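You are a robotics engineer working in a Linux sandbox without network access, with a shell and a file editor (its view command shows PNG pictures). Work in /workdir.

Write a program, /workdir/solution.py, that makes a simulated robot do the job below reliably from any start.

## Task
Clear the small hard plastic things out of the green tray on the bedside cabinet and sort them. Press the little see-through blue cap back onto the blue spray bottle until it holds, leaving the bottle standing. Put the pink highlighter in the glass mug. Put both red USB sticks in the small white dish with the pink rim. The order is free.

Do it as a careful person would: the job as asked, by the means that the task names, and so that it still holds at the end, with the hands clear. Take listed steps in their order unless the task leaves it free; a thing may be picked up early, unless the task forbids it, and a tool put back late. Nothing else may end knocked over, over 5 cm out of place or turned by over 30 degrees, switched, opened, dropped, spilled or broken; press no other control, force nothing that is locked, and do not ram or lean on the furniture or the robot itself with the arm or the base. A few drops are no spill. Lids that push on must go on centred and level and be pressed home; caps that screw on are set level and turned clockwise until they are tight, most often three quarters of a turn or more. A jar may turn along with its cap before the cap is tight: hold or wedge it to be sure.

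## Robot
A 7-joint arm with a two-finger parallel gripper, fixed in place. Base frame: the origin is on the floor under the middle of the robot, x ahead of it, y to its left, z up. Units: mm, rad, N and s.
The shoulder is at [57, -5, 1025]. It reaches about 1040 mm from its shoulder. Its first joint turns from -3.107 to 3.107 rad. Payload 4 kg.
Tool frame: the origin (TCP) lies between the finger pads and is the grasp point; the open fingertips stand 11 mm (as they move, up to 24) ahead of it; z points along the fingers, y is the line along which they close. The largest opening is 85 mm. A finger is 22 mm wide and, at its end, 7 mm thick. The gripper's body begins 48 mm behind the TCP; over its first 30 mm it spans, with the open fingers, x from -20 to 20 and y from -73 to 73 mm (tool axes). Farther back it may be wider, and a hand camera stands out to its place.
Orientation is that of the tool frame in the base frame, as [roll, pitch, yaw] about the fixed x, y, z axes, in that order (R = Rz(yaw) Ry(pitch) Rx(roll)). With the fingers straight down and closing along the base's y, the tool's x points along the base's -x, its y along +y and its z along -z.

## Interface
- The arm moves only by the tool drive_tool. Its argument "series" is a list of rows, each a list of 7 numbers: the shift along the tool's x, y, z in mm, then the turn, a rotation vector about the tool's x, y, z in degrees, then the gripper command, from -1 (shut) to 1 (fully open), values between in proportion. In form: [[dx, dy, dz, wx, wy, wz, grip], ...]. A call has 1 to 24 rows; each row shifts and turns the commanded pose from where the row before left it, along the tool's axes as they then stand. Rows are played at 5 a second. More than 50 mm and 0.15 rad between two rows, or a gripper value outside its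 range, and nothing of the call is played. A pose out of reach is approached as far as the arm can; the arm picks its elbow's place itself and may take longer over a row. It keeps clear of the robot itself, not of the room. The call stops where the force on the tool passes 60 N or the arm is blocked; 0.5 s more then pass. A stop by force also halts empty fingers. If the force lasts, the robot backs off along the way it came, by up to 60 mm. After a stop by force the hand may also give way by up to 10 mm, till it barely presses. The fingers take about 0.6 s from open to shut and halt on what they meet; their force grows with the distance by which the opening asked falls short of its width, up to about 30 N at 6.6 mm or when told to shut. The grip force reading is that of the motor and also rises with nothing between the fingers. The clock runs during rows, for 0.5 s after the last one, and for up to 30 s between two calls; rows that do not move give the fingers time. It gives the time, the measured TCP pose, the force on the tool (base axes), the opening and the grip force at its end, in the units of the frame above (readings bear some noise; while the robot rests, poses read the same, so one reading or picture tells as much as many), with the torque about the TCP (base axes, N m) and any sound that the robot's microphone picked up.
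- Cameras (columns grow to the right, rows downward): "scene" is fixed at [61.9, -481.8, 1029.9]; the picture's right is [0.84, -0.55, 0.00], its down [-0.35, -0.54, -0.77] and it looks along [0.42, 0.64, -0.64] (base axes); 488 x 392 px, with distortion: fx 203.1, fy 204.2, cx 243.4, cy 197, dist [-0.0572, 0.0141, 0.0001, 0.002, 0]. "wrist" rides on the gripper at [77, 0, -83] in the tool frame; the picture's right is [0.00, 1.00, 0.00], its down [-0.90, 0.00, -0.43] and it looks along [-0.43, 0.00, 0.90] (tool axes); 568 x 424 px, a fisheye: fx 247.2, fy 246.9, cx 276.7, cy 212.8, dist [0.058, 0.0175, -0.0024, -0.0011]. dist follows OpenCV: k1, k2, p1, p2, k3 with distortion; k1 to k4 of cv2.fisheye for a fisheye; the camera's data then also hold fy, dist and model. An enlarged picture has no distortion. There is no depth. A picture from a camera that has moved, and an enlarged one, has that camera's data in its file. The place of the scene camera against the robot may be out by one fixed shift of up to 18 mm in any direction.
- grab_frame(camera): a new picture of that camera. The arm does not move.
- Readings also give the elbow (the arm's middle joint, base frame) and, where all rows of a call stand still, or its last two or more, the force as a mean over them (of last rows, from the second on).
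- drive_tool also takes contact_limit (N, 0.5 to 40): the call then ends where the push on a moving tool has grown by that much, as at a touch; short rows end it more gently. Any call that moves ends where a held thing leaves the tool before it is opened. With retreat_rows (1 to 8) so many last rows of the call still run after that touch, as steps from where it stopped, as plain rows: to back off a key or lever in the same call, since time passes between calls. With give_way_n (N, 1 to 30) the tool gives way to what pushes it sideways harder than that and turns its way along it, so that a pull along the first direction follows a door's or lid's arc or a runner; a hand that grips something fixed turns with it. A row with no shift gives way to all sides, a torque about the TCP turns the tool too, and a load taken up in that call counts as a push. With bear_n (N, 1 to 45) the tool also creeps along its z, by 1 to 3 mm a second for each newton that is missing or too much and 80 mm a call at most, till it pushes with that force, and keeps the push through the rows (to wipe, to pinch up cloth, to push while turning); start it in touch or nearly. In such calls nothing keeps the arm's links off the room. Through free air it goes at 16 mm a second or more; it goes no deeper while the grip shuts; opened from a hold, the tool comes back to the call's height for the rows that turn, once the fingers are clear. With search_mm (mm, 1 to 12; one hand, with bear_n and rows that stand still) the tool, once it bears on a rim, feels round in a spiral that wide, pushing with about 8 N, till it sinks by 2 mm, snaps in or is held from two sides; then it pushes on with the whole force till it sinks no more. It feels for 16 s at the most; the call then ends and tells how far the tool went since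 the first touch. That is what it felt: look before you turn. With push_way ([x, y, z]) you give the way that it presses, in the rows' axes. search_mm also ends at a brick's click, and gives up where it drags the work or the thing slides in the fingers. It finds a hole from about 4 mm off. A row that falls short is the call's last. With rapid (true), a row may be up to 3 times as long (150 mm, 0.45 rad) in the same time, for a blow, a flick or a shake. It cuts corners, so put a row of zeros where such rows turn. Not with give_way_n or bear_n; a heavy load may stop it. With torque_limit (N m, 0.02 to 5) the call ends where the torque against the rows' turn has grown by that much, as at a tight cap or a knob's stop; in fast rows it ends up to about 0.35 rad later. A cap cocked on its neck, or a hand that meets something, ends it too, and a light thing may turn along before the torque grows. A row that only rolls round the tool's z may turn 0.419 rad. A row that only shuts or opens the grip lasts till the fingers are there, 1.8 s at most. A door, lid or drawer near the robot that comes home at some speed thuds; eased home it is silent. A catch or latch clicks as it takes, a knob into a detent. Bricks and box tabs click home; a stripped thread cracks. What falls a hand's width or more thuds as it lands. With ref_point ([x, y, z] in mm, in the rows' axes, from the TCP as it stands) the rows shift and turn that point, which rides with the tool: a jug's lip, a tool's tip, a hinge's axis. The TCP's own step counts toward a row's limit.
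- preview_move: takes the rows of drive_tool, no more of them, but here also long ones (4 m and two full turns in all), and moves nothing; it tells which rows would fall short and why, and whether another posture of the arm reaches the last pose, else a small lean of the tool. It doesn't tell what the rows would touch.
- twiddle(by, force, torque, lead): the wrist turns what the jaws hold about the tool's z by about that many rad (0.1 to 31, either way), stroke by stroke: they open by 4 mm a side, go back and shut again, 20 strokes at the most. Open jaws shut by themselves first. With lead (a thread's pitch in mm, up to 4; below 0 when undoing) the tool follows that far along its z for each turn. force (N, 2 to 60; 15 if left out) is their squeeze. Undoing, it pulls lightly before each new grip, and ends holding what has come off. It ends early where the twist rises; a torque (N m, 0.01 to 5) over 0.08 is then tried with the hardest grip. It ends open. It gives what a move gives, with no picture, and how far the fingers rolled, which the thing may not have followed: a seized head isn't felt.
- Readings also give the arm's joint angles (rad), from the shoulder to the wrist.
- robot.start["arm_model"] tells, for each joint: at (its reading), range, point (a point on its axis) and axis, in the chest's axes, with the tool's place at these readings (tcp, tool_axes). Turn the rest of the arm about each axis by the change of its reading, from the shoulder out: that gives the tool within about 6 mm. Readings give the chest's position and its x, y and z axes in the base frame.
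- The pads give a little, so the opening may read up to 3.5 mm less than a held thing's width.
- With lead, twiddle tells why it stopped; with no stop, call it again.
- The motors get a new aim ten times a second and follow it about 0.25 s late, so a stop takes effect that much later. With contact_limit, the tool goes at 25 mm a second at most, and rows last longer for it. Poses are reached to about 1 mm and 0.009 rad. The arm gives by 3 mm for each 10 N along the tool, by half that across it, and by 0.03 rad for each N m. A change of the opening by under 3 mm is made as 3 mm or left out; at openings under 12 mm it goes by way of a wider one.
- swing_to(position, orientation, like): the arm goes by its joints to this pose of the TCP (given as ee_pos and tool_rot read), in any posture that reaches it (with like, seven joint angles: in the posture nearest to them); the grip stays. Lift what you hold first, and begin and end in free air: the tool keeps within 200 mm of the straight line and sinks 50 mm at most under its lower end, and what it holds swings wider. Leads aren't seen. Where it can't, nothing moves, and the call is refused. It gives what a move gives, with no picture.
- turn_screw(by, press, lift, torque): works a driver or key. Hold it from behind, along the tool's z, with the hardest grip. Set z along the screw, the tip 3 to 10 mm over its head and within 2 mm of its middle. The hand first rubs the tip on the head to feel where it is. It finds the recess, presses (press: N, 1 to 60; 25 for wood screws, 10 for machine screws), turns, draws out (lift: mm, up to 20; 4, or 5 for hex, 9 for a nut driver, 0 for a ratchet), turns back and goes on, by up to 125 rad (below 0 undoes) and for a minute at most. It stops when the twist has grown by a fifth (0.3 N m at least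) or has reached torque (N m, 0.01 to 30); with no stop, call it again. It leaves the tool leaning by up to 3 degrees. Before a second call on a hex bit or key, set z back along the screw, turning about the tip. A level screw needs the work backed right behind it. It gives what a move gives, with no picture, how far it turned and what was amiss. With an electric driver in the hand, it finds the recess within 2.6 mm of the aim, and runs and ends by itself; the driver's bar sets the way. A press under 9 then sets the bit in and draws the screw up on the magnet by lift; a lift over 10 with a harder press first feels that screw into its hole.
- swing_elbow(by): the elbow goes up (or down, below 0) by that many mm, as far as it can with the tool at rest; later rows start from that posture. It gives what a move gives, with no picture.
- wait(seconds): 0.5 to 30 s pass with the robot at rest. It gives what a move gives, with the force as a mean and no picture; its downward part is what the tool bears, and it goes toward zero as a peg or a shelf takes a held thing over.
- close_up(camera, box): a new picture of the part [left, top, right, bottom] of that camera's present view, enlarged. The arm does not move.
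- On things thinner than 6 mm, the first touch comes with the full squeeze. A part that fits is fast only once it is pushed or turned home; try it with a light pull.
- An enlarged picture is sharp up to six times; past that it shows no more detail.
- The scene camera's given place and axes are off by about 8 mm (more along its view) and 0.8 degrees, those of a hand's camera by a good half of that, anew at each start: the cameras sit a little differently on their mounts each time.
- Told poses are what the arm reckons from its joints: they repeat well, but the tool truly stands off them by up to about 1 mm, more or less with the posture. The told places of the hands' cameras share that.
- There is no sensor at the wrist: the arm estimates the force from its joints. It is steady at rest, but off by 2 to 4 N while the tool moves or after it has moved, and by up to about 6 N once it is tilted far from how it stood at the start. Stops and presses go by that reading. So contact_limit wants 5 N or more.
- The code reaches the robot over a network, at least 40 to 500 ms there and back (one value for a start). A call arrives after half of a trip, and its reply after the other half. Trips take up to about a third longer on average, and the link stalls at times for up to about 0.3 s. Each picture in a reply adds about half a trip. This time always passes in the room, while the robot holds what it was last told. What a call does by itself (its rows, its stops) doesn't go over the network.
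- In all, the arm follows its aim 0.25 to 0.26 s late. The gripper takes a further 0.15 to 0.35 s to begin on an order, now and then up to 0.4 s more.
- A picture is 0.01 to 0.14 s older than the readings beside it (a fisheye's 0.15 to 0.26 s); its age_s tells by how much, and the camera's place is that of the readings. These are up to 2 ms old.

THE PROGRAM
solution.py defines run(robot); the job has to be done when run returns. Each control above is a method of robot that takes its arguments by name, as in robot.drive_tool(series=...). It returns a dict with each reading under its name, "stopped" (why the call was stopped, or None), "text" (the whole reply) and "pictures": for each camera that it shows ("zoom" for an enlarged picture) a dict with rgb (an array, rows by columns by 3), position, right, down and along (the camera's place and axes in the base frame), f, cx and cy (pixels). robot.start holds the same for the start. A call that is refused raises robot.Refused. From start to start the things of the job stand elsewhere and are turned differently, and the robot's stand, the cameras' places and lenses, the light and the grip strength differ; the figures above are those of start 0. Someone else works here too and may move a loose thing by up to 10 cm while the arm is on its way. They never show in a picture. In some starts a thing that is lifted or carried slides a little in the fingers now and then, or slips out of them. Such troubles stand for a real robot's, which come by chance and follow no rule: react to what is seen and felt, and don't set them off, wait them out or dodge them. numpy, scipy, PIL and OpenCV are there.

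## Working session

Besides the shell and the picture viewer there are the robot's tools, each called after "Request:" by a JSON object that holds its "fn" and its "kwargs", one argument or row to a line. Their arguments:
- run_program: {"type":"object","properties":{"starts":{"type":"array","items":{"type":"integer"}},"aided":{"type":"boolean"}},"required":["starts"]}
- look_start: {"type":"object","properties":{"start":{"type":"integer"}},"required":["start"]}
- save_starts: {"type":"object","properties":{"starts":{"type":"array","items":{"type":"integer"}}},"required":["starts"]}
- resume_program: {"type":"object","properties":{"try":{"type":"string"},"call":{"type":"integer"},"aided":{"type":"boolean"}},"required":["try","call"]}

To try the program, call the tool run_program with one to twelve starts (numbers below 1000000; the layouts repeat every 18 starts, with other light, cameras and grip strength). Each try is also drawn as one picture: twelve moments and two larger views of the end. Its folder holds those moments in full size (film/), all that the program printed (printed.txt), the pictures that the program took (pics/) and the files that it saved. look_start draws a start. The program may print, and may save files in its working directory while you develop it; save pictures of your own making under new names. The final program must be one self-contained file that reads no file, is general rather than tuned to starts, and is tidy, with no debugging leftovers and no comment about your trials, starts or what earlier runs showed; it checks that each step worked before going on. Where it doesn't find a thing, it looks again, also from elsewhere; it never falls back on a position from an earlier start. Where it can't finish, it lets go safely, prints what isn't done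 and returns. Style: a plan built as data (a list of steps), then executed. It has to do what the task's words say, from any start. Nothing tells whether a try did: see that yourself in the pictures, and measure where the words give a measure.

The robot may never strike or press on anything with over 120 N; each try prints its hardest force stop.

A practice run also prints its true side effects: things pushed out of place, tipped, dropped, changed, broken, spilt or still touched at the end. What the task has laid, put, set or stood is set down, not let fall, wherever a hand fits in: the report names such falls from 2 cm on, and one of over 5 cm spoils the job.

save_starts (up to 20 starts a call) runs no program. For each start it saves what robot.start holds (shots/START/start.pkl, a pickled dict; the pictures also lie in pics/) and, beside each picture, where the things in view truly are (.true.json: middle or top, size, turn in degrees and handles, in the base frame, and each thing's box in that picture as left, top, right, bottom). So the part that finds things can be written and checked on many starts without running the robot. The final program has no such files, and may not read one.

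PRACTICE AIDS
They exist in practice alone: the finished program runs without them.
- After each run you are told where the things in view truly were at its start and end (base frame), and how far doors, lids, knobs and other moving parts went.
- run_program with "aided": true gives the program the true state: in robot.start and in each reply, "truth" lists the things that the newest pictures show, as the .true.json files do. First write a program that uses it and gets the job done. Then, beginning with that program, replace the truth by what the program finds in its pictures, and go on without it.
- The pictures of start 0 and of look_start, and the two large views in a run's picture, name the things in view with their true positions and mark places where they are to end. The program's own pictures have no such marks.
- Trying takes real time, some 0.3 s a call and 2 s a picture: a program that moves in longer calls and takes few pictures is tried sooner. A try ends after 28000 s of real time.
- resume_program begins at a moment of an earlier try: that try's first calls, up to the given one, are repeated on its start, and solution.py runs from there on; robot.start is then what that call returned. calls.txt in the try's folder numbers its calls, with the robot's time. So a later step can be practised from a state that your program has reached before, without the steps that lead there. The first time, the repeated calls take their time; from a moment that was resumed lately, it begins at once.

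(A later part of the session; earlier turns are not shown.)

```bash
cd /workdir; ls; ls runs; cat runs/012_start0/notes.txt | head -120; wc -l src/*
```

```text
dev
pics
runs
shots
solution.py
src
start0
002_start7
003_start7
004_start7
005_start7
006_start7
007_start7
008_start0
008_start4
008_start7
009_start0
009_start8
010_start1
010_start10
010_start11
010_start12
010_start17
010_start2
010_start3
010_start4
010_start5
010_start6
010_start7
010_start9
011_start10
011_start12
011_start17
011_start2
011_start4
011_start5
011_start7
011_start8
012_start0
[6] mount True [ 1.5 -6.1  4.5]
[18] read top 472.3 False 0 spra[-0.8 -0.8  0.1] dish[3.2 0.4 4.5] mug[2.1 2.6 0.9] trayNone USB [-6.9 10.9  0.3] USB [-6.3 11.   0.3] high[ 7.3 -4.7  0.3] capNone
[18] choose highlighter [702.  -62.1 504. ] yaw -45 tilt 35 open 25 gap 2.4
[24] inspect highlighter (array([732. , -94.6, 484.3]), array([-0. ,  0.4,  0.3]), 'yaw -44.7', [-0.0, 0.0, 1.0], ['0.85', '0.99'])
[24] choose highlighter [694.4 -57.3 504.1] yaw -45 tilt 35 open 31 gap 5.2
[30] hold highlighter moved 7.1 [30.   0.6 48.3] slant 58.9 [-0.1  0.5 -2.5] 15.9
[30] choose mug [782.2 159.5 594.5] yaw 226 tilt -44 open 30 gap 30.7
[35] inspect mug (array([784.7, 162.4, 473.6]), array([0.5, 0.2, 1.6]), 'yaw 0.0', [-0.0, 0.0, 1.0], ['0.73', '0.55'])
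[36] hold highlighter moved 14.5 [24.5 -0.  55.4] slant 54.0 [ 5.2  4.8 -0.4] 15.5
[36] choose mug [777.3 154.7 598. ] yaw 226 tilt -39 open 30 gap 33.6
[40] inspect mug (array([784.8, 162.5, 473.4]), array([0.6, 0.3, 1.4]), 'yaw -0.0', [-0.0, -0.0, 1.0], ['0.70', '0.63'])
[41] hold highlighter moved 6.2 [27.8 -0.  52. ] slant 54.3 [ 2.3  2.2 -1.4] 15.5
[43]     drive_tool {'contact_limit': 5} stopped in row 24: the force on the tool chan [] [781.3 159.7 595.6] [-2.3  0.2  0.8] 15.5
[50] read top 471.8 True 0 spra[-0.7 -0.6 -0.1] dish[3.1 0.5 4. ] mug[2.1 3.4 0.2] trayNone USB [-6.4 11.2 -0.2] USB [-6.4 10.7 -0.2] capNone
[50] choose USB stick [747.8 -67.1 502.9] yaw -45 tilt 12 open 31 gap 8.0
[56] inspect USB stick (array([749.6, -73.4, 479.2]), array([-0.5,  0.7, -1.2]), 'yaw -44.7', [-0.05, -0.04, 1.0], ['0.94', '0.99'])
[56] choose USB stick [748.1 -71.9 502.1] yaw -45 tilt 12 open 31 gap 11.1
[61] hold USB stick moved 4.7 [-5.3 -0.  25.2] slant 73.3 [-1.8  2.  -4.6] 18.1
[61] choose dish [522.6  96.  518.3] yaw -45 tilt 17 open 25 gap 51.5
[66] inspect dish (array([534.6, 100.8, 470.7]), array([-1.4,  1.8, -1.3]), 'yaw -0.0', [-0.0, 0.0, 1.0], ['0.85', '0.83'])
[67] hold USB stick moved 0.3 [-5.3 -0.  25.3] slant 72.9 [-1.2  1.7 -5.8] 18.1
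[77] read top 471.4 True 1 spra[-0.6  0.4 -0.8] dish[2.8 0.4 3.4] mug[2.  2.6 0. ] trayNone USB [-10.1   9.9  -4.6] USB [-6.5 10.5 -0.6] capNone
[77] choose USB stick [ 720.8 -122.8  502.4] yaw -45 tilt 12 open 31 gap 6.7
[83] inspect USB stick (array([ 723. , -128.7,  480.6]), array([-0. ,  0.4,  0.7]), 'yaw -44.4', [0.01, -0.04, 1.0], ['0.93', '0.99'])
[83] choose USB stick [ 721.5 -127.3  503.7] yaw -44 tilt 12 open 31 gap 4.6
[88] hold USB stick moved 2.7 [-3.3  0.2 25. ] slant 77.4 [-1.3  1.4 -1.9] 18.1
[88] choose dish [522.5  95.9 517.1] yaw -44 tilt 13 open 25 gap 3.6
[92] inspect dish (array([534.6, 100.8, 471.2]), array([-1.4,  1.8, -0.8]), 'yaw -0.0', [-0.0, 0.0, 1.0], ['0.77', '0.80'])
[93] hold USB stick moved 3.1 [-4.   0.1 26.8] slant 74.7 [-1.4  0.9 -3. ] 18.1
[95]     drive_tool {'contact_limit': 5} stopped in row 10: the force on the tool chan [] [518.6  97.3 518.2] [-2.9  0.6  1.1] 18.1
[103] read top 471.6 True 1 spra[-1.  -1.   0.2] dish[2.8 0.3 2.9] mug[ 2.3  3.6 -0.5] trayNone USB [-15.7  11.5  -4.4] capNone
[109] read top 471.9 True 1 dish[1.2 0.6 3.6] mug[ 1.2  4.8 -1. ] tray[2.9 0.8 0.4] USB [-19.2  17.6  -4.1] capNone
[113] read top 471.7 True 1 spra[-0.9 -0.7 -0.4] dish[2.9 0.2 3.7] mug[1.8 2.5 0.3] trayNone USB [-16.4  11.   -4.3] capNone
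[120] read top 472.1 True 1 spra[ 2.4  3.7 -2.1] dish[1.8 0.7 3.9] mug[ 1.9  4.7 -0.2] tray[3.4 1.1 0.8] USB [-18.8  17.5  -3.9] capNone
[120] choose cap [ 785.6 -153.2  507.9] yaw 211 tilt -15 open 44 gap 7.8
[125] inspect cap (array([ 789. , -151.4,  476. ]), array([ 1. ,  0.6, -0. ]), 'yaw -0.0', [0.0, -0.0, 1.0], ['0.94', '0.82'])
[125] choose cap [ 783.6 -154.6  507.8] yaw 211 tilt -15 open 44 gap 8.1
[130] hold cap moved 0.9 [ 3.2 -0.  32. ] slant 14.9 [ 0.  -0.1 -0.1] 22.9
[130] choose spray bottle [743.8 245.1 664.1] yaw 226 tilt -15 open 40 gap 11.5
[134] inspect spray bottle (array([744.7, 244.8, 472.8]), array([-0.3, -0.2,  1.3]), 'yaw -0.0', [0.0, 0.0, 1.0], ['0.88', '0.92'])
[135] hold cap moved 0.1 [ 3.1 -0.1 32. ] slant 14.8 [-0.4  0.4 -0.2] 22.9
[143]     drive_tool {'bear_n': 12} None [] [743.2 242.  670.4] [-3.  -0.2 11.2] 22.9
[149]     drive_tool {'bear_n': 12} None ['heard: snap'] [743.3 242.2 667.1] [-4.4 -1.6 11.5] 22.9
[159] read top 472.6 True 1 spra[-0.3  7.7  1.8] dish[2.8 0.3 3.4] mug[ 2.2  2.8 -0.1] trayNone USB [-16.1  10.9  -3.4]
   89 src/a_geometry.py
   36 src/b_models.py
  163 src/c_vision.py
  197 src/d_things.py
  127 src/e_scene.py
  103 src/f_arm.py
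  219 src/g_worker.py
  145 src/h_skills.py
 1079 total
```

```bash
cd /workdir; cat src/a_geometry.py src/b_models.py src/c_vision.py
```

```text
"""Clear the tray: cap onto the spray bottle, highlighter into the mug, USB sticks into the dish.

Things are found by colour in the wrist camera and measured by fitting their outlines. The camera's
mount and colour cast are first measured on the gripper itself. Lengths are in mm, angles in degrees.
"""
from collections import namedtuple
from itertools import product

import cv2
import numpy as np
from scipy.ndimage import gaussian_filter, gaussian_filter1d, map_coordinates
from scipy.spatial.transform import Rotation

X, Y, Z = np.eye(3)


class Setback(Exception):
    """A step did not work out; it may be tried again."""


# ---------------------------------------------------------------- geometry

class Pose:
    """A rigid placement. `a @ b` chains two poses, `a @ points` places points."""

    def __init__(self, position=(0, 0, 0), axes=np.eye(3)):
        self.p, self.R = np.array(position, float), np.array(axes, float)

    def __matmul__(self, other):
        if isinstance(other, Pose):
            return Pose(self @ other.p, self.R @ other.R)
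        return np.asarray(other) @ self.R.T + self.p

    def __add__(self, shift):
        return Pose(self.p + shift, self.R)

    def inverse(self):
        return Pose(-self.R.T @ self.p, self.R.T)

    def toward(self, other, share):
        return Pose(self.p + share * (other.p - self.p), self.R @ turn(share * self.turn_to(other)))

    def turn_to(self, other):
        return Rotation.from_matrix(self.R.T @ other.R).as_rotvec(degrees=True)


def turn(degrees):
    return Rotation.from_rotvec(degrees, degrees=True).as_matrix()


def norm(vector):
    return np.linalg.norm(vector, axis=-1)


def unit(vector):
    return vector / np.maximum(norm(vector), 1e-9)[..., None]


def heading(vector):
    return np.degrees(np.arctan2(vector[1], vector[0]))


def level(bearing):
    return turn(bearing * Z) @ X


def flat(vector):
    return vector * (X + Y)


def downward(yaw, tilt):
    """Tool axes: fingers down, camera on the side `yaw`, fingers swung toward that side by `tilt`."""
    return turn(yaw * Z) @ np.diag([1.0, -1.0, -1.0]) @ turn(tilt * Y)


def arc(radius, height, start=0, end=360, count=72):
    angles = np.radians(np.linspace(start, end, count))
    return np.column_stack([radius * np.cos(angles), radius * np.sin(angles), np.full(count, height)])


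def lathe(*profile):
    """Points on a round body about z, from its (radius, height) pairs."""
    return np.vstack([arc(radius, height) for radius, height in profile])


def box(low, high):
    return np.array(list(product(*zip(low, high))), float)


# ---------------------------------------------------------------- the hand

CAMERA = Pose((77, 0, -83.3), turn(-25.49 * Y) @ turn(90 * Z))


def mirrored(*edges):
    """Straight edges (start, end, darker side) of one half of the gripper, and those of the other."""
    return [(np.linspace(start, end, 12) * half, np.array(dark) * half)
            for start, end, dark in edges for half in ((1, 1, 1), (1, -1, 1))]


OPEN_EDGES = mirrored(((11, 49.24, -23.5), (11, 49.24, -7.5), Y),        # the pad's light side face
                      ((11, 44.15, -23.5), (11, 44.15, 4.5), -Y),
                      ((11, 44.9, -26.59), (11, 48.4, -26.59), -Z),
                      ((-11, 42.66, -23.5), (-11, 42.66, 4.5), Y),       # its far edge and its tip
                      ((-5, 42.66, 10.94), (5, 42.66, 10.94), Y),
                      ((9.78, 6.7, -48.48), (9.78, 14, -48.48), -Z),     # the palm and its notch
                      ((9.78, 1, -50.34), (9.78, 4.8, -49.31), -Z))
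SHUT_EDGES = mirrored(((11, 5.67, -10.5), (11, 5.67, 9.5), Y),
                      ((11, 1.5, -13.59), (11, 4.8, -13.59), -Z))

TIP = 24.3          # how far the fingertips stand ahead of the TCP when they grip
FULLY_OPEN = 85


def hand_balls(opening):
    """The fingers, palm, camera and wrist as balls (x, y, z, radius) in the tool frame."""
    half = opening / 2
    finger = [(x, half + 3.4, z, 3.5) for x in (-7.5, 0, 7.5) for z in (TIP - 3.5, 14, 7, 0, -8)]
    finger += [(x, half + 9.5, z, 4.5) for x in (-3.5, 3.5) for z in (10, 3, -5, -13)]
    finger += [(0, half + 14, -24, 13), (0, half + 32, -36, 12), (8, half + 12, -42, 13),
               (-8, half + 12, -42, 13), (0, 50, -65, 22), (0, 20, -68, 22)]
    trunk = [(77, 0, -92, 24), (50, 0, -110, 26), (0, 0, -100, 40)] + [(0, 0, z, 48) for z in range(-310, -130, 40)]
    return np.vstack([finger, np.array(finger) * (1, -1, 1, 1), trunk])


# ---------------------------------------------------------------- pictures

HUES = {"red": (1, -1, 0), "blue": (-1, 0, 1), "yellow": (1, 0, -1), "violet": (0, -1, 1),
        "lilac": (1, -2, 1), "green": (-1, 2, -1)}


class View:
    """One enlarged wrist picture, white-balanced, with the true pose of the camera."""

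    def __init__(self, picture, mount=CAMERA, white=(1, 1, 1)):
        told = Pose(picture["position"], np.column_stack([picture[k] for k in ("right", "down", "along")]))
        self.tool = told @ CAMERA.inverse()
        self.camera = self.tool @ mount
        self.focal, self.centre = picture["f"], np.array([picture["cx"], picture["cy"]])
        self.rgb = picture["rgb"].astype(np.float32) / np.float32(white)
        self.maps = {}

    def local(self, points):
        return (points - self.camera.p) @ self.camera.R

    def project(self, points):
        local = self.local(points)
        return local[..., :2] / np.maximum(local[..., 2:], 1) * self.focal + self.centre

    def covers(self, points, margin=0):
        """Which pixels the hull of these points covers."""
        mask = np.zeros(self.rgb.shape[:2], np.uint8)
        hull = cv2.convexHull(np.clip(self.project(points), -5000, 5000).astype(np.int32))
        cv2.fillConvexPoly(mask, hull, 1)
        return cv2.dilate(mask, np.ones((2 * margin + 1,) * 2, np.uint8)) > 0

    def ray(self, pixel):
        return unit(self.camera.R @ np.append((pixel - self.centre) / self.focal, 1))

    def shows(self, pixels, border=3):
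        return np.all((pixels > border) & (pixels < np.array(self.rgb.shape[1::-1]) - 1 - border), axis=-1)

    def map(self, hue):
        """How strongly each pixel has a hue, whatever its brightness; "light" is the brightness."""
        if hue not in self.maps:
            rgb = cv2.GaussianBlur(self.rgb, (0, 0), 0.8)
            light = rgb.mean(axis=2)
            self.maps[hue] = light / 255 if hue == "light" else rgb @ np.float32(HUES[hue]) / (light + 6)
        return self.maps[hue]

    def sample(self, hue, pixels, outside=np.nan):
        return map_coordinates(self.map(hue), [pixels[..., 1], pixels[..., 0]], order=1, cval=outside)

    def edges(self, hue, pixels, normals, reach):
        """Along each normal, the offset at which the hue falls most steeply, and by how much it falls."""
        steps = np.arange(-reach - 3, reach + 3.01, 0.5)
        lines = pixels[:, None] + normals[:, None] * steps[:, None]
        across = (normals[:, ::-1] * [1, -1])[:, None]
        profile = np.mean([self.sample(hue, lines + k * across) for k in (-2, -1, 0, 1, 2)], axis=0)
        fall = np.nan_to_num(-10 * gaussian_filter1d(profile, 1.6, axis=1, order=1))[:, 5:-5]
        best = np.clip(fall.argmax(axis=1), 1, fall.shape[1] - 2)
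        before, peak, after = (fall[np.arange(len(best)), best + k] for k in (-1, 0, 1))
        offset = steps[5:-5][best] + 0.25 * (before - after) / np.minimum(before - 2 * peak + after, -1e-9)
        return np.clip(offset, -reach, reach), np.where((peak >= before) & (peak >= after), peak, 0)


def silhouette(*parts, count=70):
    """An outline function for a body made of convex parts, each given as points.

    An outline function gives points on the body and, in the picture, their outward normals.
    """
    def outline(view, pose):
        shadows = [view.project(pose @ part).astype(np.float32) for part in parts]
        rims = [cv2.convexHull(shadow, returnPoints=False).ravel() for shadow in shadows]
        points, normals = [], []
        for part, shadow, rim in zip(parts, shadows, rims):
            sides = shadow[np.roll(rim, -1)] - shadow[rim]
            ends = np.cumsum(norm(sides))
            marks = (np.arange(count) + 0.5) / count * ends[-1]
            side = np.searchsorted(ends, marks)
            share = (ends[side] - marks) / norm(sides)[side]
            spots = part[rim[side]] * share[:, None] + part[np.roll(rim, -1)[side]] * (1 - share[:, None])
            others = [s[r] for s, r in zip(shadows, rims) if s is not shadow]
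            free = [all(cv2.pointPolygonTest(other, tuple(pixel), True) < -2 for other in others)
                    for pixel in view.project(pose @ spots)]
            points.append(spots[free])
            normals.append(unit(sides[side][free][:, ::-1] * [1, -1]))
        return np.vstack(points), np.vstack(normals)
    return outline


def curves(*lines):
    """An outline function for edges given as (points, direction in which the hue falls across them)."""
    points = np.vstack([line for line, _ in lines])
    tangents = np.vstack([unit(np.gradient(line, axis=0)) for line, _ in lines])
    falls = np.vstack([np.broadcast_to(fall, line.shape) for line, fall in lines])

    def outline(view, pose):
        pixels = view.project(pose @ points)
        normals = unit((view.project(pose @ (points + 0.1 * tangents)) - pixels)[:, ::-1] * [1, -1])
        side = np.sum(normals * (view.project(pose @ (points + 0.1 * falls)) - pixels), axis=1)
        return points, normals * np.sign(side)[:, None]
    return outline


Fit = namedtuple("Fit", "pose support")


def fit(sights, hue, contrast, guess, slack, reaches):
    """Move a body from `guess` till its outlines lie on edges of the hue.

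    sights: (view, outline function) pairs. slack: how far the guess may be off, along and about the
    body's own axes. reaches: how far edges are searched for in each round. The support of the result
    is the share of the outline that has an edge under it.
    """
    def placed(change):
        return guess @ Pose(change[:3], turn(change[3:]))

    def misses(change):
        pose = placed(change)
        return np.concatenate([np.sum((view.project(pose @ points) - targets) * normals, axis=1) / scale
                               for view, points, targets, normals, scale in matches])

    change, stiffness = np.zeros(6), 0.5 / (np.square(slack) + 1e-8)
    for reach in reaches:
        pose, matches, total = placed(change), [], 1
        for view, outline in sights:
            points, normals = outline(view, pose)
            pixels = view.project(pose @ points)
            scale = view.focal / max(view.local(pose @ points)[:, 2].mean(), 40)
            offsets, falls = view.edges(hue, pixels, normals, max(reach * scale, 2))
            good = falls > contrast
            matches.append((view, points[good], (pixels + normals * offsets[:, None])[good], normals[good], scale))
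            total += max(view.shows(pixels).sum(), len(points) / 2)
        for _ in range(6):
            miss = misses(change)
            slope = np.column_stack([(misses(change + 0.01 * axis) - miss) / 0.01 for axis in np.eye(6)])
            weighted = slope.T * (3 / reach) / (1 + (4 * miss / reach) ** 2)
            change -= np.linalg.solve(weighted @ slope + np.diag(stiffness), weighted @ miss + stiffness * change)
    return Fit(placed(change), np.sum(abs(misses(change)) < reaches[-1] / 2) / total)


def measure_mount(opened, shut):
    """The camera's true pose on the hand, from the edges of the open and of the shut gripper."""
    sights = [(View(opened), curves(*OPEN_EDGES)), (View(shut), curves(*SHUT_EDGES))]
    shifts = np.array(list(product(range(-20, 21), repeat=3)))
    score = np.zeros(len(shifts))
    for view, outline in sights:
        view.camera = CAMERA
        light = np.log(view.map("light") + 0.04)
        slopes = np.dstack([gaussian_filter(light, 2.5, order=order) for order in ((0, 1), (1, 0))])
        points, normals = outline(view, Pose())
        for point, normal in zip(points[::2], normals[::2]):
            column, row = np.clip(np.rint(view.project(point + shifts)).astype(int), 0, len(light) - 1).T
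            score -= np.clip(slopes[row, column] @ normal, -0.05, 0.05)
    hand = fit(sights, "light", 0.01, Pose(shifts[score.argmax()]), (9, 9, 9, 2, 2, 2), (1.5, 1, 0.6, 0.4, 0.3))
    return Fit(hand.pose.inverse() @ CAMERA, hand.support)


def measure_white(shut, mount):
    """The colour cast of the camera and the light, from the neutral grey sides of the shut pads."""
    view = View(shut, mount)
    spots = np.array(list(product([11], (-4, -3, -2, 2, 3, 4), range(-10, 17))))
    column, row = np.rint(view.project(view.tool @ spots)).astype(int).T
    grey = view.rgb[row, column].mean(axis=0)
    return grey / grey.mean()
```

```bash
cd /workdir; cat src/d_things.py src/e_scene.py
```

```text
# ---------------------------------------------------------------- the things

class Kind:
    """What a thing looks like (its hue and convex parts) and what room it takes (rods with a radius)."""

    def __init__(self, name, hue, contrast, parts, rods, slack):
        self.name, self.hue, self.contrast, self.slack = name, hue, contrast, slack
        self.points, self.outlines, self.rods = np.vstack(parts), [silhouette(*parts)], np.array(rods, float)
        self.middle = (self.points.min(axis=0) + self.points.max(axis=0)) / 2
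        self.radius = norm(self.points - self.middle).max()

    def fit(self, views, guess, reaches, slack=None):
        sights = list(product(views, self.outlines))
        return fit(sights, self.hue, self.contrast, guess, slack or self.slack, reaches)

    def best_fit(self, views, guesses, reaches, slack=None):
        return max((self.fit(views, guess, reaches, slack) for guess in guesses), key=lambda found: found.support)

    def balls(self):
        """The room it takes, as balls (x, y, z, radius)."""
        return np.vstack([np.linspace(rod[[0, 1, 2, 6]], rod[3:], 7) for rod in self.rods])


def chain(points, radius):
    return [(*start, *end, radius) for start, end in zip(points, points[1:])]


def rounded(length, width, corner, height):
    """A closed loop round a level rectangle with round corners."""
    loop = [arc(corner, height, 90 * k, 90 * k + 90, 4) + (x * (length / 2 - corner), y * (width / 2 - corner), 0)
            for k, (x, y) in enumerate(((1, 1), (-1, 1), (-1, -1), (1, -1)))]
    return np.vstack(loop + [loop[0][:1]])


def cap_arcs(view, pose):
    """Outline function: the part of the cap's rim that shows through it, and the edge of its top."""
    eye = pose.inverse() @ view.camera.p
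    near = heading(eye)
    inner = near + 180 * (eye[2] > 0)
    lines = [(arc(11.85, 0, inner - 65, inner + 65, 30), -arc(1, 0, inner - 65, inner + 65, 30))]
    if eye[2] > 50:
        lines.append((arc(9.55, 26.6, near - 75, near + 75, 20), -arc(1, 0, near - 75, near + 75, 20)))
    return curves(*lines)(view, pose)


# Lying things have their length along x and their origin in the middle (of the red part, for a stick,
# whose plug is toward +x). Round things have their axis along z and their origin at the foot.
COLLAR_TOP, STEP_TOP, BUTTON_TOP = 163, 167, 185
MUG_FLOOR, MUG_RIM, DISH_FLOOR, TRAY_FLOOR = 8, 88, 10, 4
STANDING = (6, 6, 1, 0, 0, 0)

PEN = Kind("highlighter", "red", 0.1,
           [lathe((8, -53.8), (8.6, 14), (8.6, 52), (7.7, 58), (5.8, 60.5)) @ turn(90 * Y).T],
           [(-53, 0, 0, 53, 0, 0, 8.7)], (6, 6, 5, 0, 8, 6))
STICK = Kind("USB stick", "red", 0.15,
             [np.vstack([rounded(44.1 - 2 * cut, 17.9 - 2 * cut, 3.7 - cut, side * height)
                         for cut, height in ((0, 1.8), (0.7, 3.6), (2.5, 4.3)) for side in (1, -1)])],
             [(-18, y, 0, 32, y, 0, 4.5) for y in (-4.5, 4.5)], (6, 6, 5, 4, 4, 8))
CAP = Kind("cap", "blue", 0.04, [lathe((11.7, 0), (11.1, 23.8), (9.85, 26.35))],
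           [(0, 0, 9, 0, 0, 17, 14)], (6, 6, 5, 0, 0, 0))
CAP.outlines.append(cap_arcs)
BOTTLE = Kind("spray bottle", "blue", 0.15,
              [lathe((20.2, 0), (20.2, 127), (11.3, 144.5)), lathe((13, 144.5), (13, 162.5), (12.45, COLLAR_TOP)),
               lathe((8.3, COLLAR_TOP), (8.3, STEP_TOP)),
               lathe((7.3, 172.1), (7.3, 183.8), (6.95, 184.65), (6.1, BUTTON_TOP))],
              [(0, 0, 15, 0, 0, 120, 21), (0, 0, 140, 0, 0, 178, 14)], STANDING)
MUG = Kind("mug", "yellow", 0.015, [lathe((31.5, 0), (35.5, 4), (38.7, MUG_RIM))],
           [rod for height in (12, 36, 60, 85) for rod in chain(arc(37, height, count=13), 3)], STANDING)
DISH = Kind("dish", "yellow", 0.03, [lathe((55.6, 22), (55.6, 23))],
            chain(arc(54, 21.5, count=17), 2.5) + chain(arc(43, 12, count=17), 2.5), STANDING)
TRAY = Kind("tray", "green", 0.05, [np.vstack([rounded(201, 141, 16, 25), rounded(198, 138, 14, 1)])],
            chain(rounded(196, 136, 14, 22.5), 2.5) + chain(rounded(192, 132, 14, 12), 3), (6, 6, 2, 0, 0, 4))

Thing = namedtuple("Thing", "kind pose")
FAR, NEAR = (8, 4, 2.5, 2), (6, 3, 1.5, 1, 0.8)          # edge searches in a survey and in a close look


def reddish(view):
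    return (view.map("red") > 0.25) & (view.map("violet") > -0.2) & (view.map("light") > 0.06)


def pink(view):
    return reddish(view) & (view.map("violet") > 0.1 * view.map("red"))


def red(view):
    return reddish(view) & ~pink(view) & (view.map("red") > 0.45)


def blue(view):
    return (view.map("blue") > 0.22) & (view.map("light") > 0.08)


def tidy(mask, drop, bridge=1):
    """The mask without specks up to `drop` wide and with gaps up to `bridge` wide closed."""
    mask = cv2.morphologyEx(mask.astype(np.uint8), cv2.MORPH_OPEN, np.ones((drop, drop), np.uint8))
    return cv2.morphologyEx(mask, cv2.MORPH_CLOSE, np.ones((bridge, bridge), np.uint8))


def triangulate(views, masks):
    """The point in space on which the masks are centred, or None."""
    if min(mask.sum() for mask in masks) < 25:
        return None
    rays = [view.ray(np.argwhere(mask).mean(axis=0)[::-1]) for view, mask in zip(views, masks)]
    across = [np.eye(3) - np.outer(ray, ray) for ray in rays]
    point = np.linalg.lstsq(sum(across), sum(a @ view.camera.p for a, view in zip(across, views)), rcond=None)[0]
    return point if max(norm(a @ (point - view.camera.p)) for a, view in zip(across, views)) < 12 else None


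def together_then_singly(views):
    """All views, then each by itself, for a thing that may be hidden in one of them."""
    return [views] + [[view] for view in views if len(views) > 1]


Patch = namedtuple("Patch", "pose length width area")


class Grid:
    """Evenly spaced spots on a level plane, onto which pictures are laid."""

    def __init__(self, pose, length, width, spacing):
        x, y = np.meshgrid(np.arange(-length / 2, length / 2, spacing), np.arange(-width / 2, width / 2, spacing))
        self.spots, self.spacing = pose @ np.dstack([x, y, 0 * x]), spacing

    def lay(self, view, mask):
        pixels = view.project(self.spots)
        return map_coordinates(mask.astype(np.float32), [pixels[..., 1], pixels[..., 0]], order=1) > 0.5

    def patches(self, mask, smallest):
        """The rectangles round the mask's connected patches, the largest first."""
        count, labels, stats, _ = cv2.connectedComponentsWithStats(mask)
        found = []
        for label in range(1, count):
            area = stats[label, cv2.CC_STAT_AREA] * self.spacing ** 2
            if area > smallest:
                spots = self.spots[labels == label]
                middle, (length, width), angle = cv2.minAreaRect(spots[:, :2].astype(np.float32))
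                pose = Pose((*middle, spots[0, 2]), turn((angle + 90 * (width > length)) * Z))
                found.append(Patch(pose, max(length, width), min(length, width), area))
        return sorted(found, key=lambda patch: -patch.area)


def find_round(kind, views, spots):
    """Try the outline of an upright round thing on all spots, and measure it on the best one."""
    heights, radii = kind.points[:, 2], norm(kind.points[:, :2])
    widest = radii > 0.85 * radii.max()
    low, high = heights[widest].min(), heights[widest].max()
    foot, rim = radii[heights == low].max(), radii[heights == high].max()
    sides = [np.linspace((0, side * foot, low), (0, side * rim, high), 8) for side in (1, -1) if high - low > 20]
    edge = np.vstack([arc(foot, low, -80, 80, 9), arc(rim, high, 100, 260, 9)] + sides)
    score = np.zeros(len(spots))
    for view in views:
        ahead = unit(flat(view.camera.p - spots))[:, None]
        outward = edge[:, :1] * ahead + edge[:, 1:2] * np.cross(Z, ahead)
        inside, outside = (view.sample(kind.hue, view.project(spots[:, None] + edge * Z + outward + gap * unit(outward)))
                           for gap in (-5, 5))
        score += np.clip(np.nan_to_num(inside - outside) / (3 * kind.contrast), -1, 1).mean(axis=1) / len(views)
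    found = kind.fit(views, Pose(spots[score.argmax()]), FAR)
    return Thing(kind, found.pose) if score.max() > 0.4 and found.support > 0.45 else None


def with_plug_ahead(pose, views):
    """A stick's pose, turned so that its x axis points to the end beyond which the plug shows."""
    def stands_out(candidate):
        def tone(y):
            spots = candidate @ np.array(list(product((26, 29, 32), (y - 3, y, y + 3), [0])))
            return np.array([np.nanmean(view.sample(hue, view.project(spots), 0))
                             for view in views for hue in ("light", "lilac", "yellow")])
        return min(norm(tone(0) - tone(13)), norm(tone(0) - tone(-13)))
    return max((pose, pose @ Pose(axes=turn(180 * Z))), key=stands_out)


def lies(thing):
    """The ways in which a loose thing may lie that look much alike from afar."""
    kind, pose = thing
    if kind is PEN:
        return [pose @ Pose(axes=turn(flip * Z) @ turn(slope * Y)) for flip in (0, 180) for slope in (0, -10, 10)]
    if kind is STICK:
        return [pose @ Pose((0, 0, 0), turn(slope * Y) @ turn(roll * X)) for roll in (0, 90) for slope in (0, -20, 20)]
    ways = [np.eye(3), turn(180 * X)] + [turn(yaw * Z) @ turn(90 * Y) for yaw in range(0, 360, 30)]
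    return [Pose(pose @ kind.middle - way @ kind.middle, way) for way in ways]


def measure(thing, views):
    """The thing as close views show it, or None if it isn't there in all of them."""
    kind, pose = thing
    if kind in (PEN, STICK, CAP):
        slacks = {True: kind.slack, False: (6, 6, 6, 8, 8, 0)}
        found = max((kind.fit(views, guess, NEAR, slacks[kind is not CAP or abs(guess.R[2, 2]) > 0.7])
                     for guess in lies(thing)), key=lambda one: one.support)
    else:
        found = kind.fit(views, pose, NEAR if kind is BOTTLE else FAR)
    if min(kind.fit([view], found.pose, (1.5,), (0,) * 6).support for view in views) < 0.3:
        return None
    return Thing(kind, with_plug_ahead(found.pose, views) if kind is STICK else found.pose)


# ---------------------------------------------------------------- the scene

class Scene:
    """The cabinet's top and what was last seen on it. The top's y axis points to the wall."""

    def __init__(self, top, length, width):
        self.top, self.length, self.width = top, length, width
        self.things = []
        self.pen_in_mug, self.sticks_in_dish, self.cap_on_bottle = False, 0, False

    @classmethod
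    def around(cls, spot, views):
        """Find the lilac top on which this spot lies. The wall is behind its farther long side."""
        grid = Grid(Pose(spot), 1200, 1200, 3)
        seen = np.zeros(grid.spots.shape[:2], bool)
        for view in views:
            lilac = (view.map("lilac") > 0.07) & (view.map("blue") < 0.22) & (view.map("red") < 0.15)
            if lilac.any():
                seen |= grid.lay(view, lilac & (view.map("light") > 0.6 * np.percentile(view.map("light")[lilac], 80)))
        patches = grid.patches(tidy(seen, 3, 5), 30000)
        if not patches:
            return None
        top, length, width, _ = patches[0]
        return cls(top if top.R[:, 1] @ top.p > 0 else top @ Pose(axes=turn(180 * Z)), length, width)

    @property
    def front(self):
        """The heading that leads away from the wall."""
        return heading(-self.top.R[:, 1])

    def grid(self, height, margin, spacing):
        return Grid(self.top + height * Z, self.length + 2 * margin, self.width + 2 * margin, spacing)

    def all(self, kind):
        return [thing for thing in self.things if thing.kind is kind]

    def one(self, kind):
        if not self.all(kind):
            raise Setback(f"the {kind.name} is not to be seen")
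        return self.all(kind)[0]

    def loose(self, kind):
        """The things of this kind that have yet to be put away."""
        return [thing for thing in self.all(kind) if kind is not STICK or not self.in_dish(thing.pose.p)]

    def in_dish(self, point):
        return any(norm(flat(point - dish.pose.p)) < 45 for dish in self.all(DISH))

    def replace(self, old, new=None):
        self.things = [thing for thing in self.things if thing is not old] + [new] * (new is not None)

    def find_standing(self, kind, views):
        spots = self.grid(0, 0, 4).spots.reshape(-1, 3)
        for other in self.things:
            if kind is MUG and other.kind in (DISH, BOTTLE):
                spots = spots[norm(flat(spots - other.pose.p)) > 50]
        return next(filter(None, (find_round(kind, some, spots) for some in together_then_singly(views))), None)

    def find_tray(self, views):
        grid = self.grid(12, -5, 2)
        green = np.all([grid.lay(view, view.map("green") > 0.06) for view in views], axis=0)
        for patch in grid.patches(tidy(green, 3, 9), 9000)[:2]:
            found = TRAY.fit(views, patch.pose + -12 * Z, (14,) + FAR)
            if found.support > 0.4:
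                return Thing(TRAY, found.pose)
        return None

    def read(self, views):
        """Take stock of everything from pictures of the whole top."""
        self.things = []
        for kind in (BOTTLE, DISH, MUG, TRAY):
            self.replace(None, self.find_tray(views) if kind is TRAY else self.find_standing(kind, views))
        if self.things:
            self.top.p[2] = np.median([thing.pose.p[2] for thing in self.things])
        self.pen_in_mug = any(self.holds_pen(mug, views) for mug in self.all(MUG))
        grid, counts = self.grid(12, 25, 1), []
        for view in views:
            shown = np.ones(view.rgb.shape[:2], bool)
            for bottle in self.all(BOTTLE):
                shown &= ~view.covers(bottle.pose @ lathe((24, 0), (24, 130), (15, 197)), 2)
            sticks = grid.patches(tidy(grid.lay(view, red(view) & shown), 3, 5), 180)
            counts.append(sum(max(1, np.ceil(patch.area / 850 - 0.3)) for patch in sticks if self.in_dish(patch.pose.p)))
            pens = grid.patches(tidy(grid.lay(view, pink(view) & shown), 5, 11), 700)
            caps = grid.patches(tidy(grid.lay(view, blue(view) & shown), 7, 5), 220)
            for kind, patches in ((STICK, sticks), (PEN, pens[:0 if self.pen_in_mug else 1]), (CAP, caps)):
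                for patch in patches:
                    self.note(kind, patch, views)
        self.sticks_in_dish = max(counts)

    def note(self, kind, patch, views):
        """Add a loose thing where a patch of its colour was seen, if its outline is there too."""
        if patch.length > 5 * kind.radius or any(norm(flat(known.pose @ kind.middle - patch.pose.p)) < 14
                                                 for known in self.all(kind)):
            return
        guess = patch.pose + {PEN: 0, STICK: -4, CAP: -8}[kind] * Z
        for some in together_then_singly(views):
            found = fit([(view, kind.outlines[0]) for view in some], kind.hue, kind.contrast, guess,
                        (6, 6, 0, 0, 0, 8), FAR + (5,))
            if found.support > 0.6:
                return self.replace(None, Thing(kind, found.pose))

    @staticmethod
    def holds_pen(mug, views):
        room = mug.pose @ lathe((36, 0), (40, MUG_RIM), (65, 135))
        middle = triangulate(views, [tidy(pink(view), 2) & view.covers(room) for view in views])
        return middle is not None and norm(flat(middle - mug.pose.p)) < 45 and 35 < middle[2] - mug.pose.p[2] < 115

    def clearance(self, balls, poses, ignoring=None):
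        """The least gap between these balls, at any of these tool poses, and what is known to be there."""
        centres = np.vstack([pose @ balls[:, :3] for pose in poses])
        radii = np.tile(balls[:, 3], len(poses))
        local = self.top.inverse() @ centres
        far_side = np.sign(self.top.R[:, 0] @ self.top.p)
        gaps = [self.width / 2 - local[:, 1], self.length / 2 + 35 - far_side * local[:, 0],
                np.where(radii > 10, local[:, 2] - 5, np.inf)]
        for thing in self.things:
            if thing is not ignoring:
                rods = thing.kind.rods
                if thing.kind is MUG and self.pen_in_mug:
                    rods = np.vstack([rods, chain(arc(42, 112, count=13), 12)])
                start, along = thing.pose @ rods[:, :3], (rods[:, 3:6] - rods[:, :3]) @ thing.pose.R.T
                offsets = centres[:, None] - start
                share = np.clip(np.sum(offsets * along, axis=2) / np.sum(along ** 2, axis=1), 0, 1)
                gaps.append(np.min(norm(offsets - share[..., None] * along) - rods[:, 6], axis=1))
        return np.min(np.array(gaps) - radii)
```

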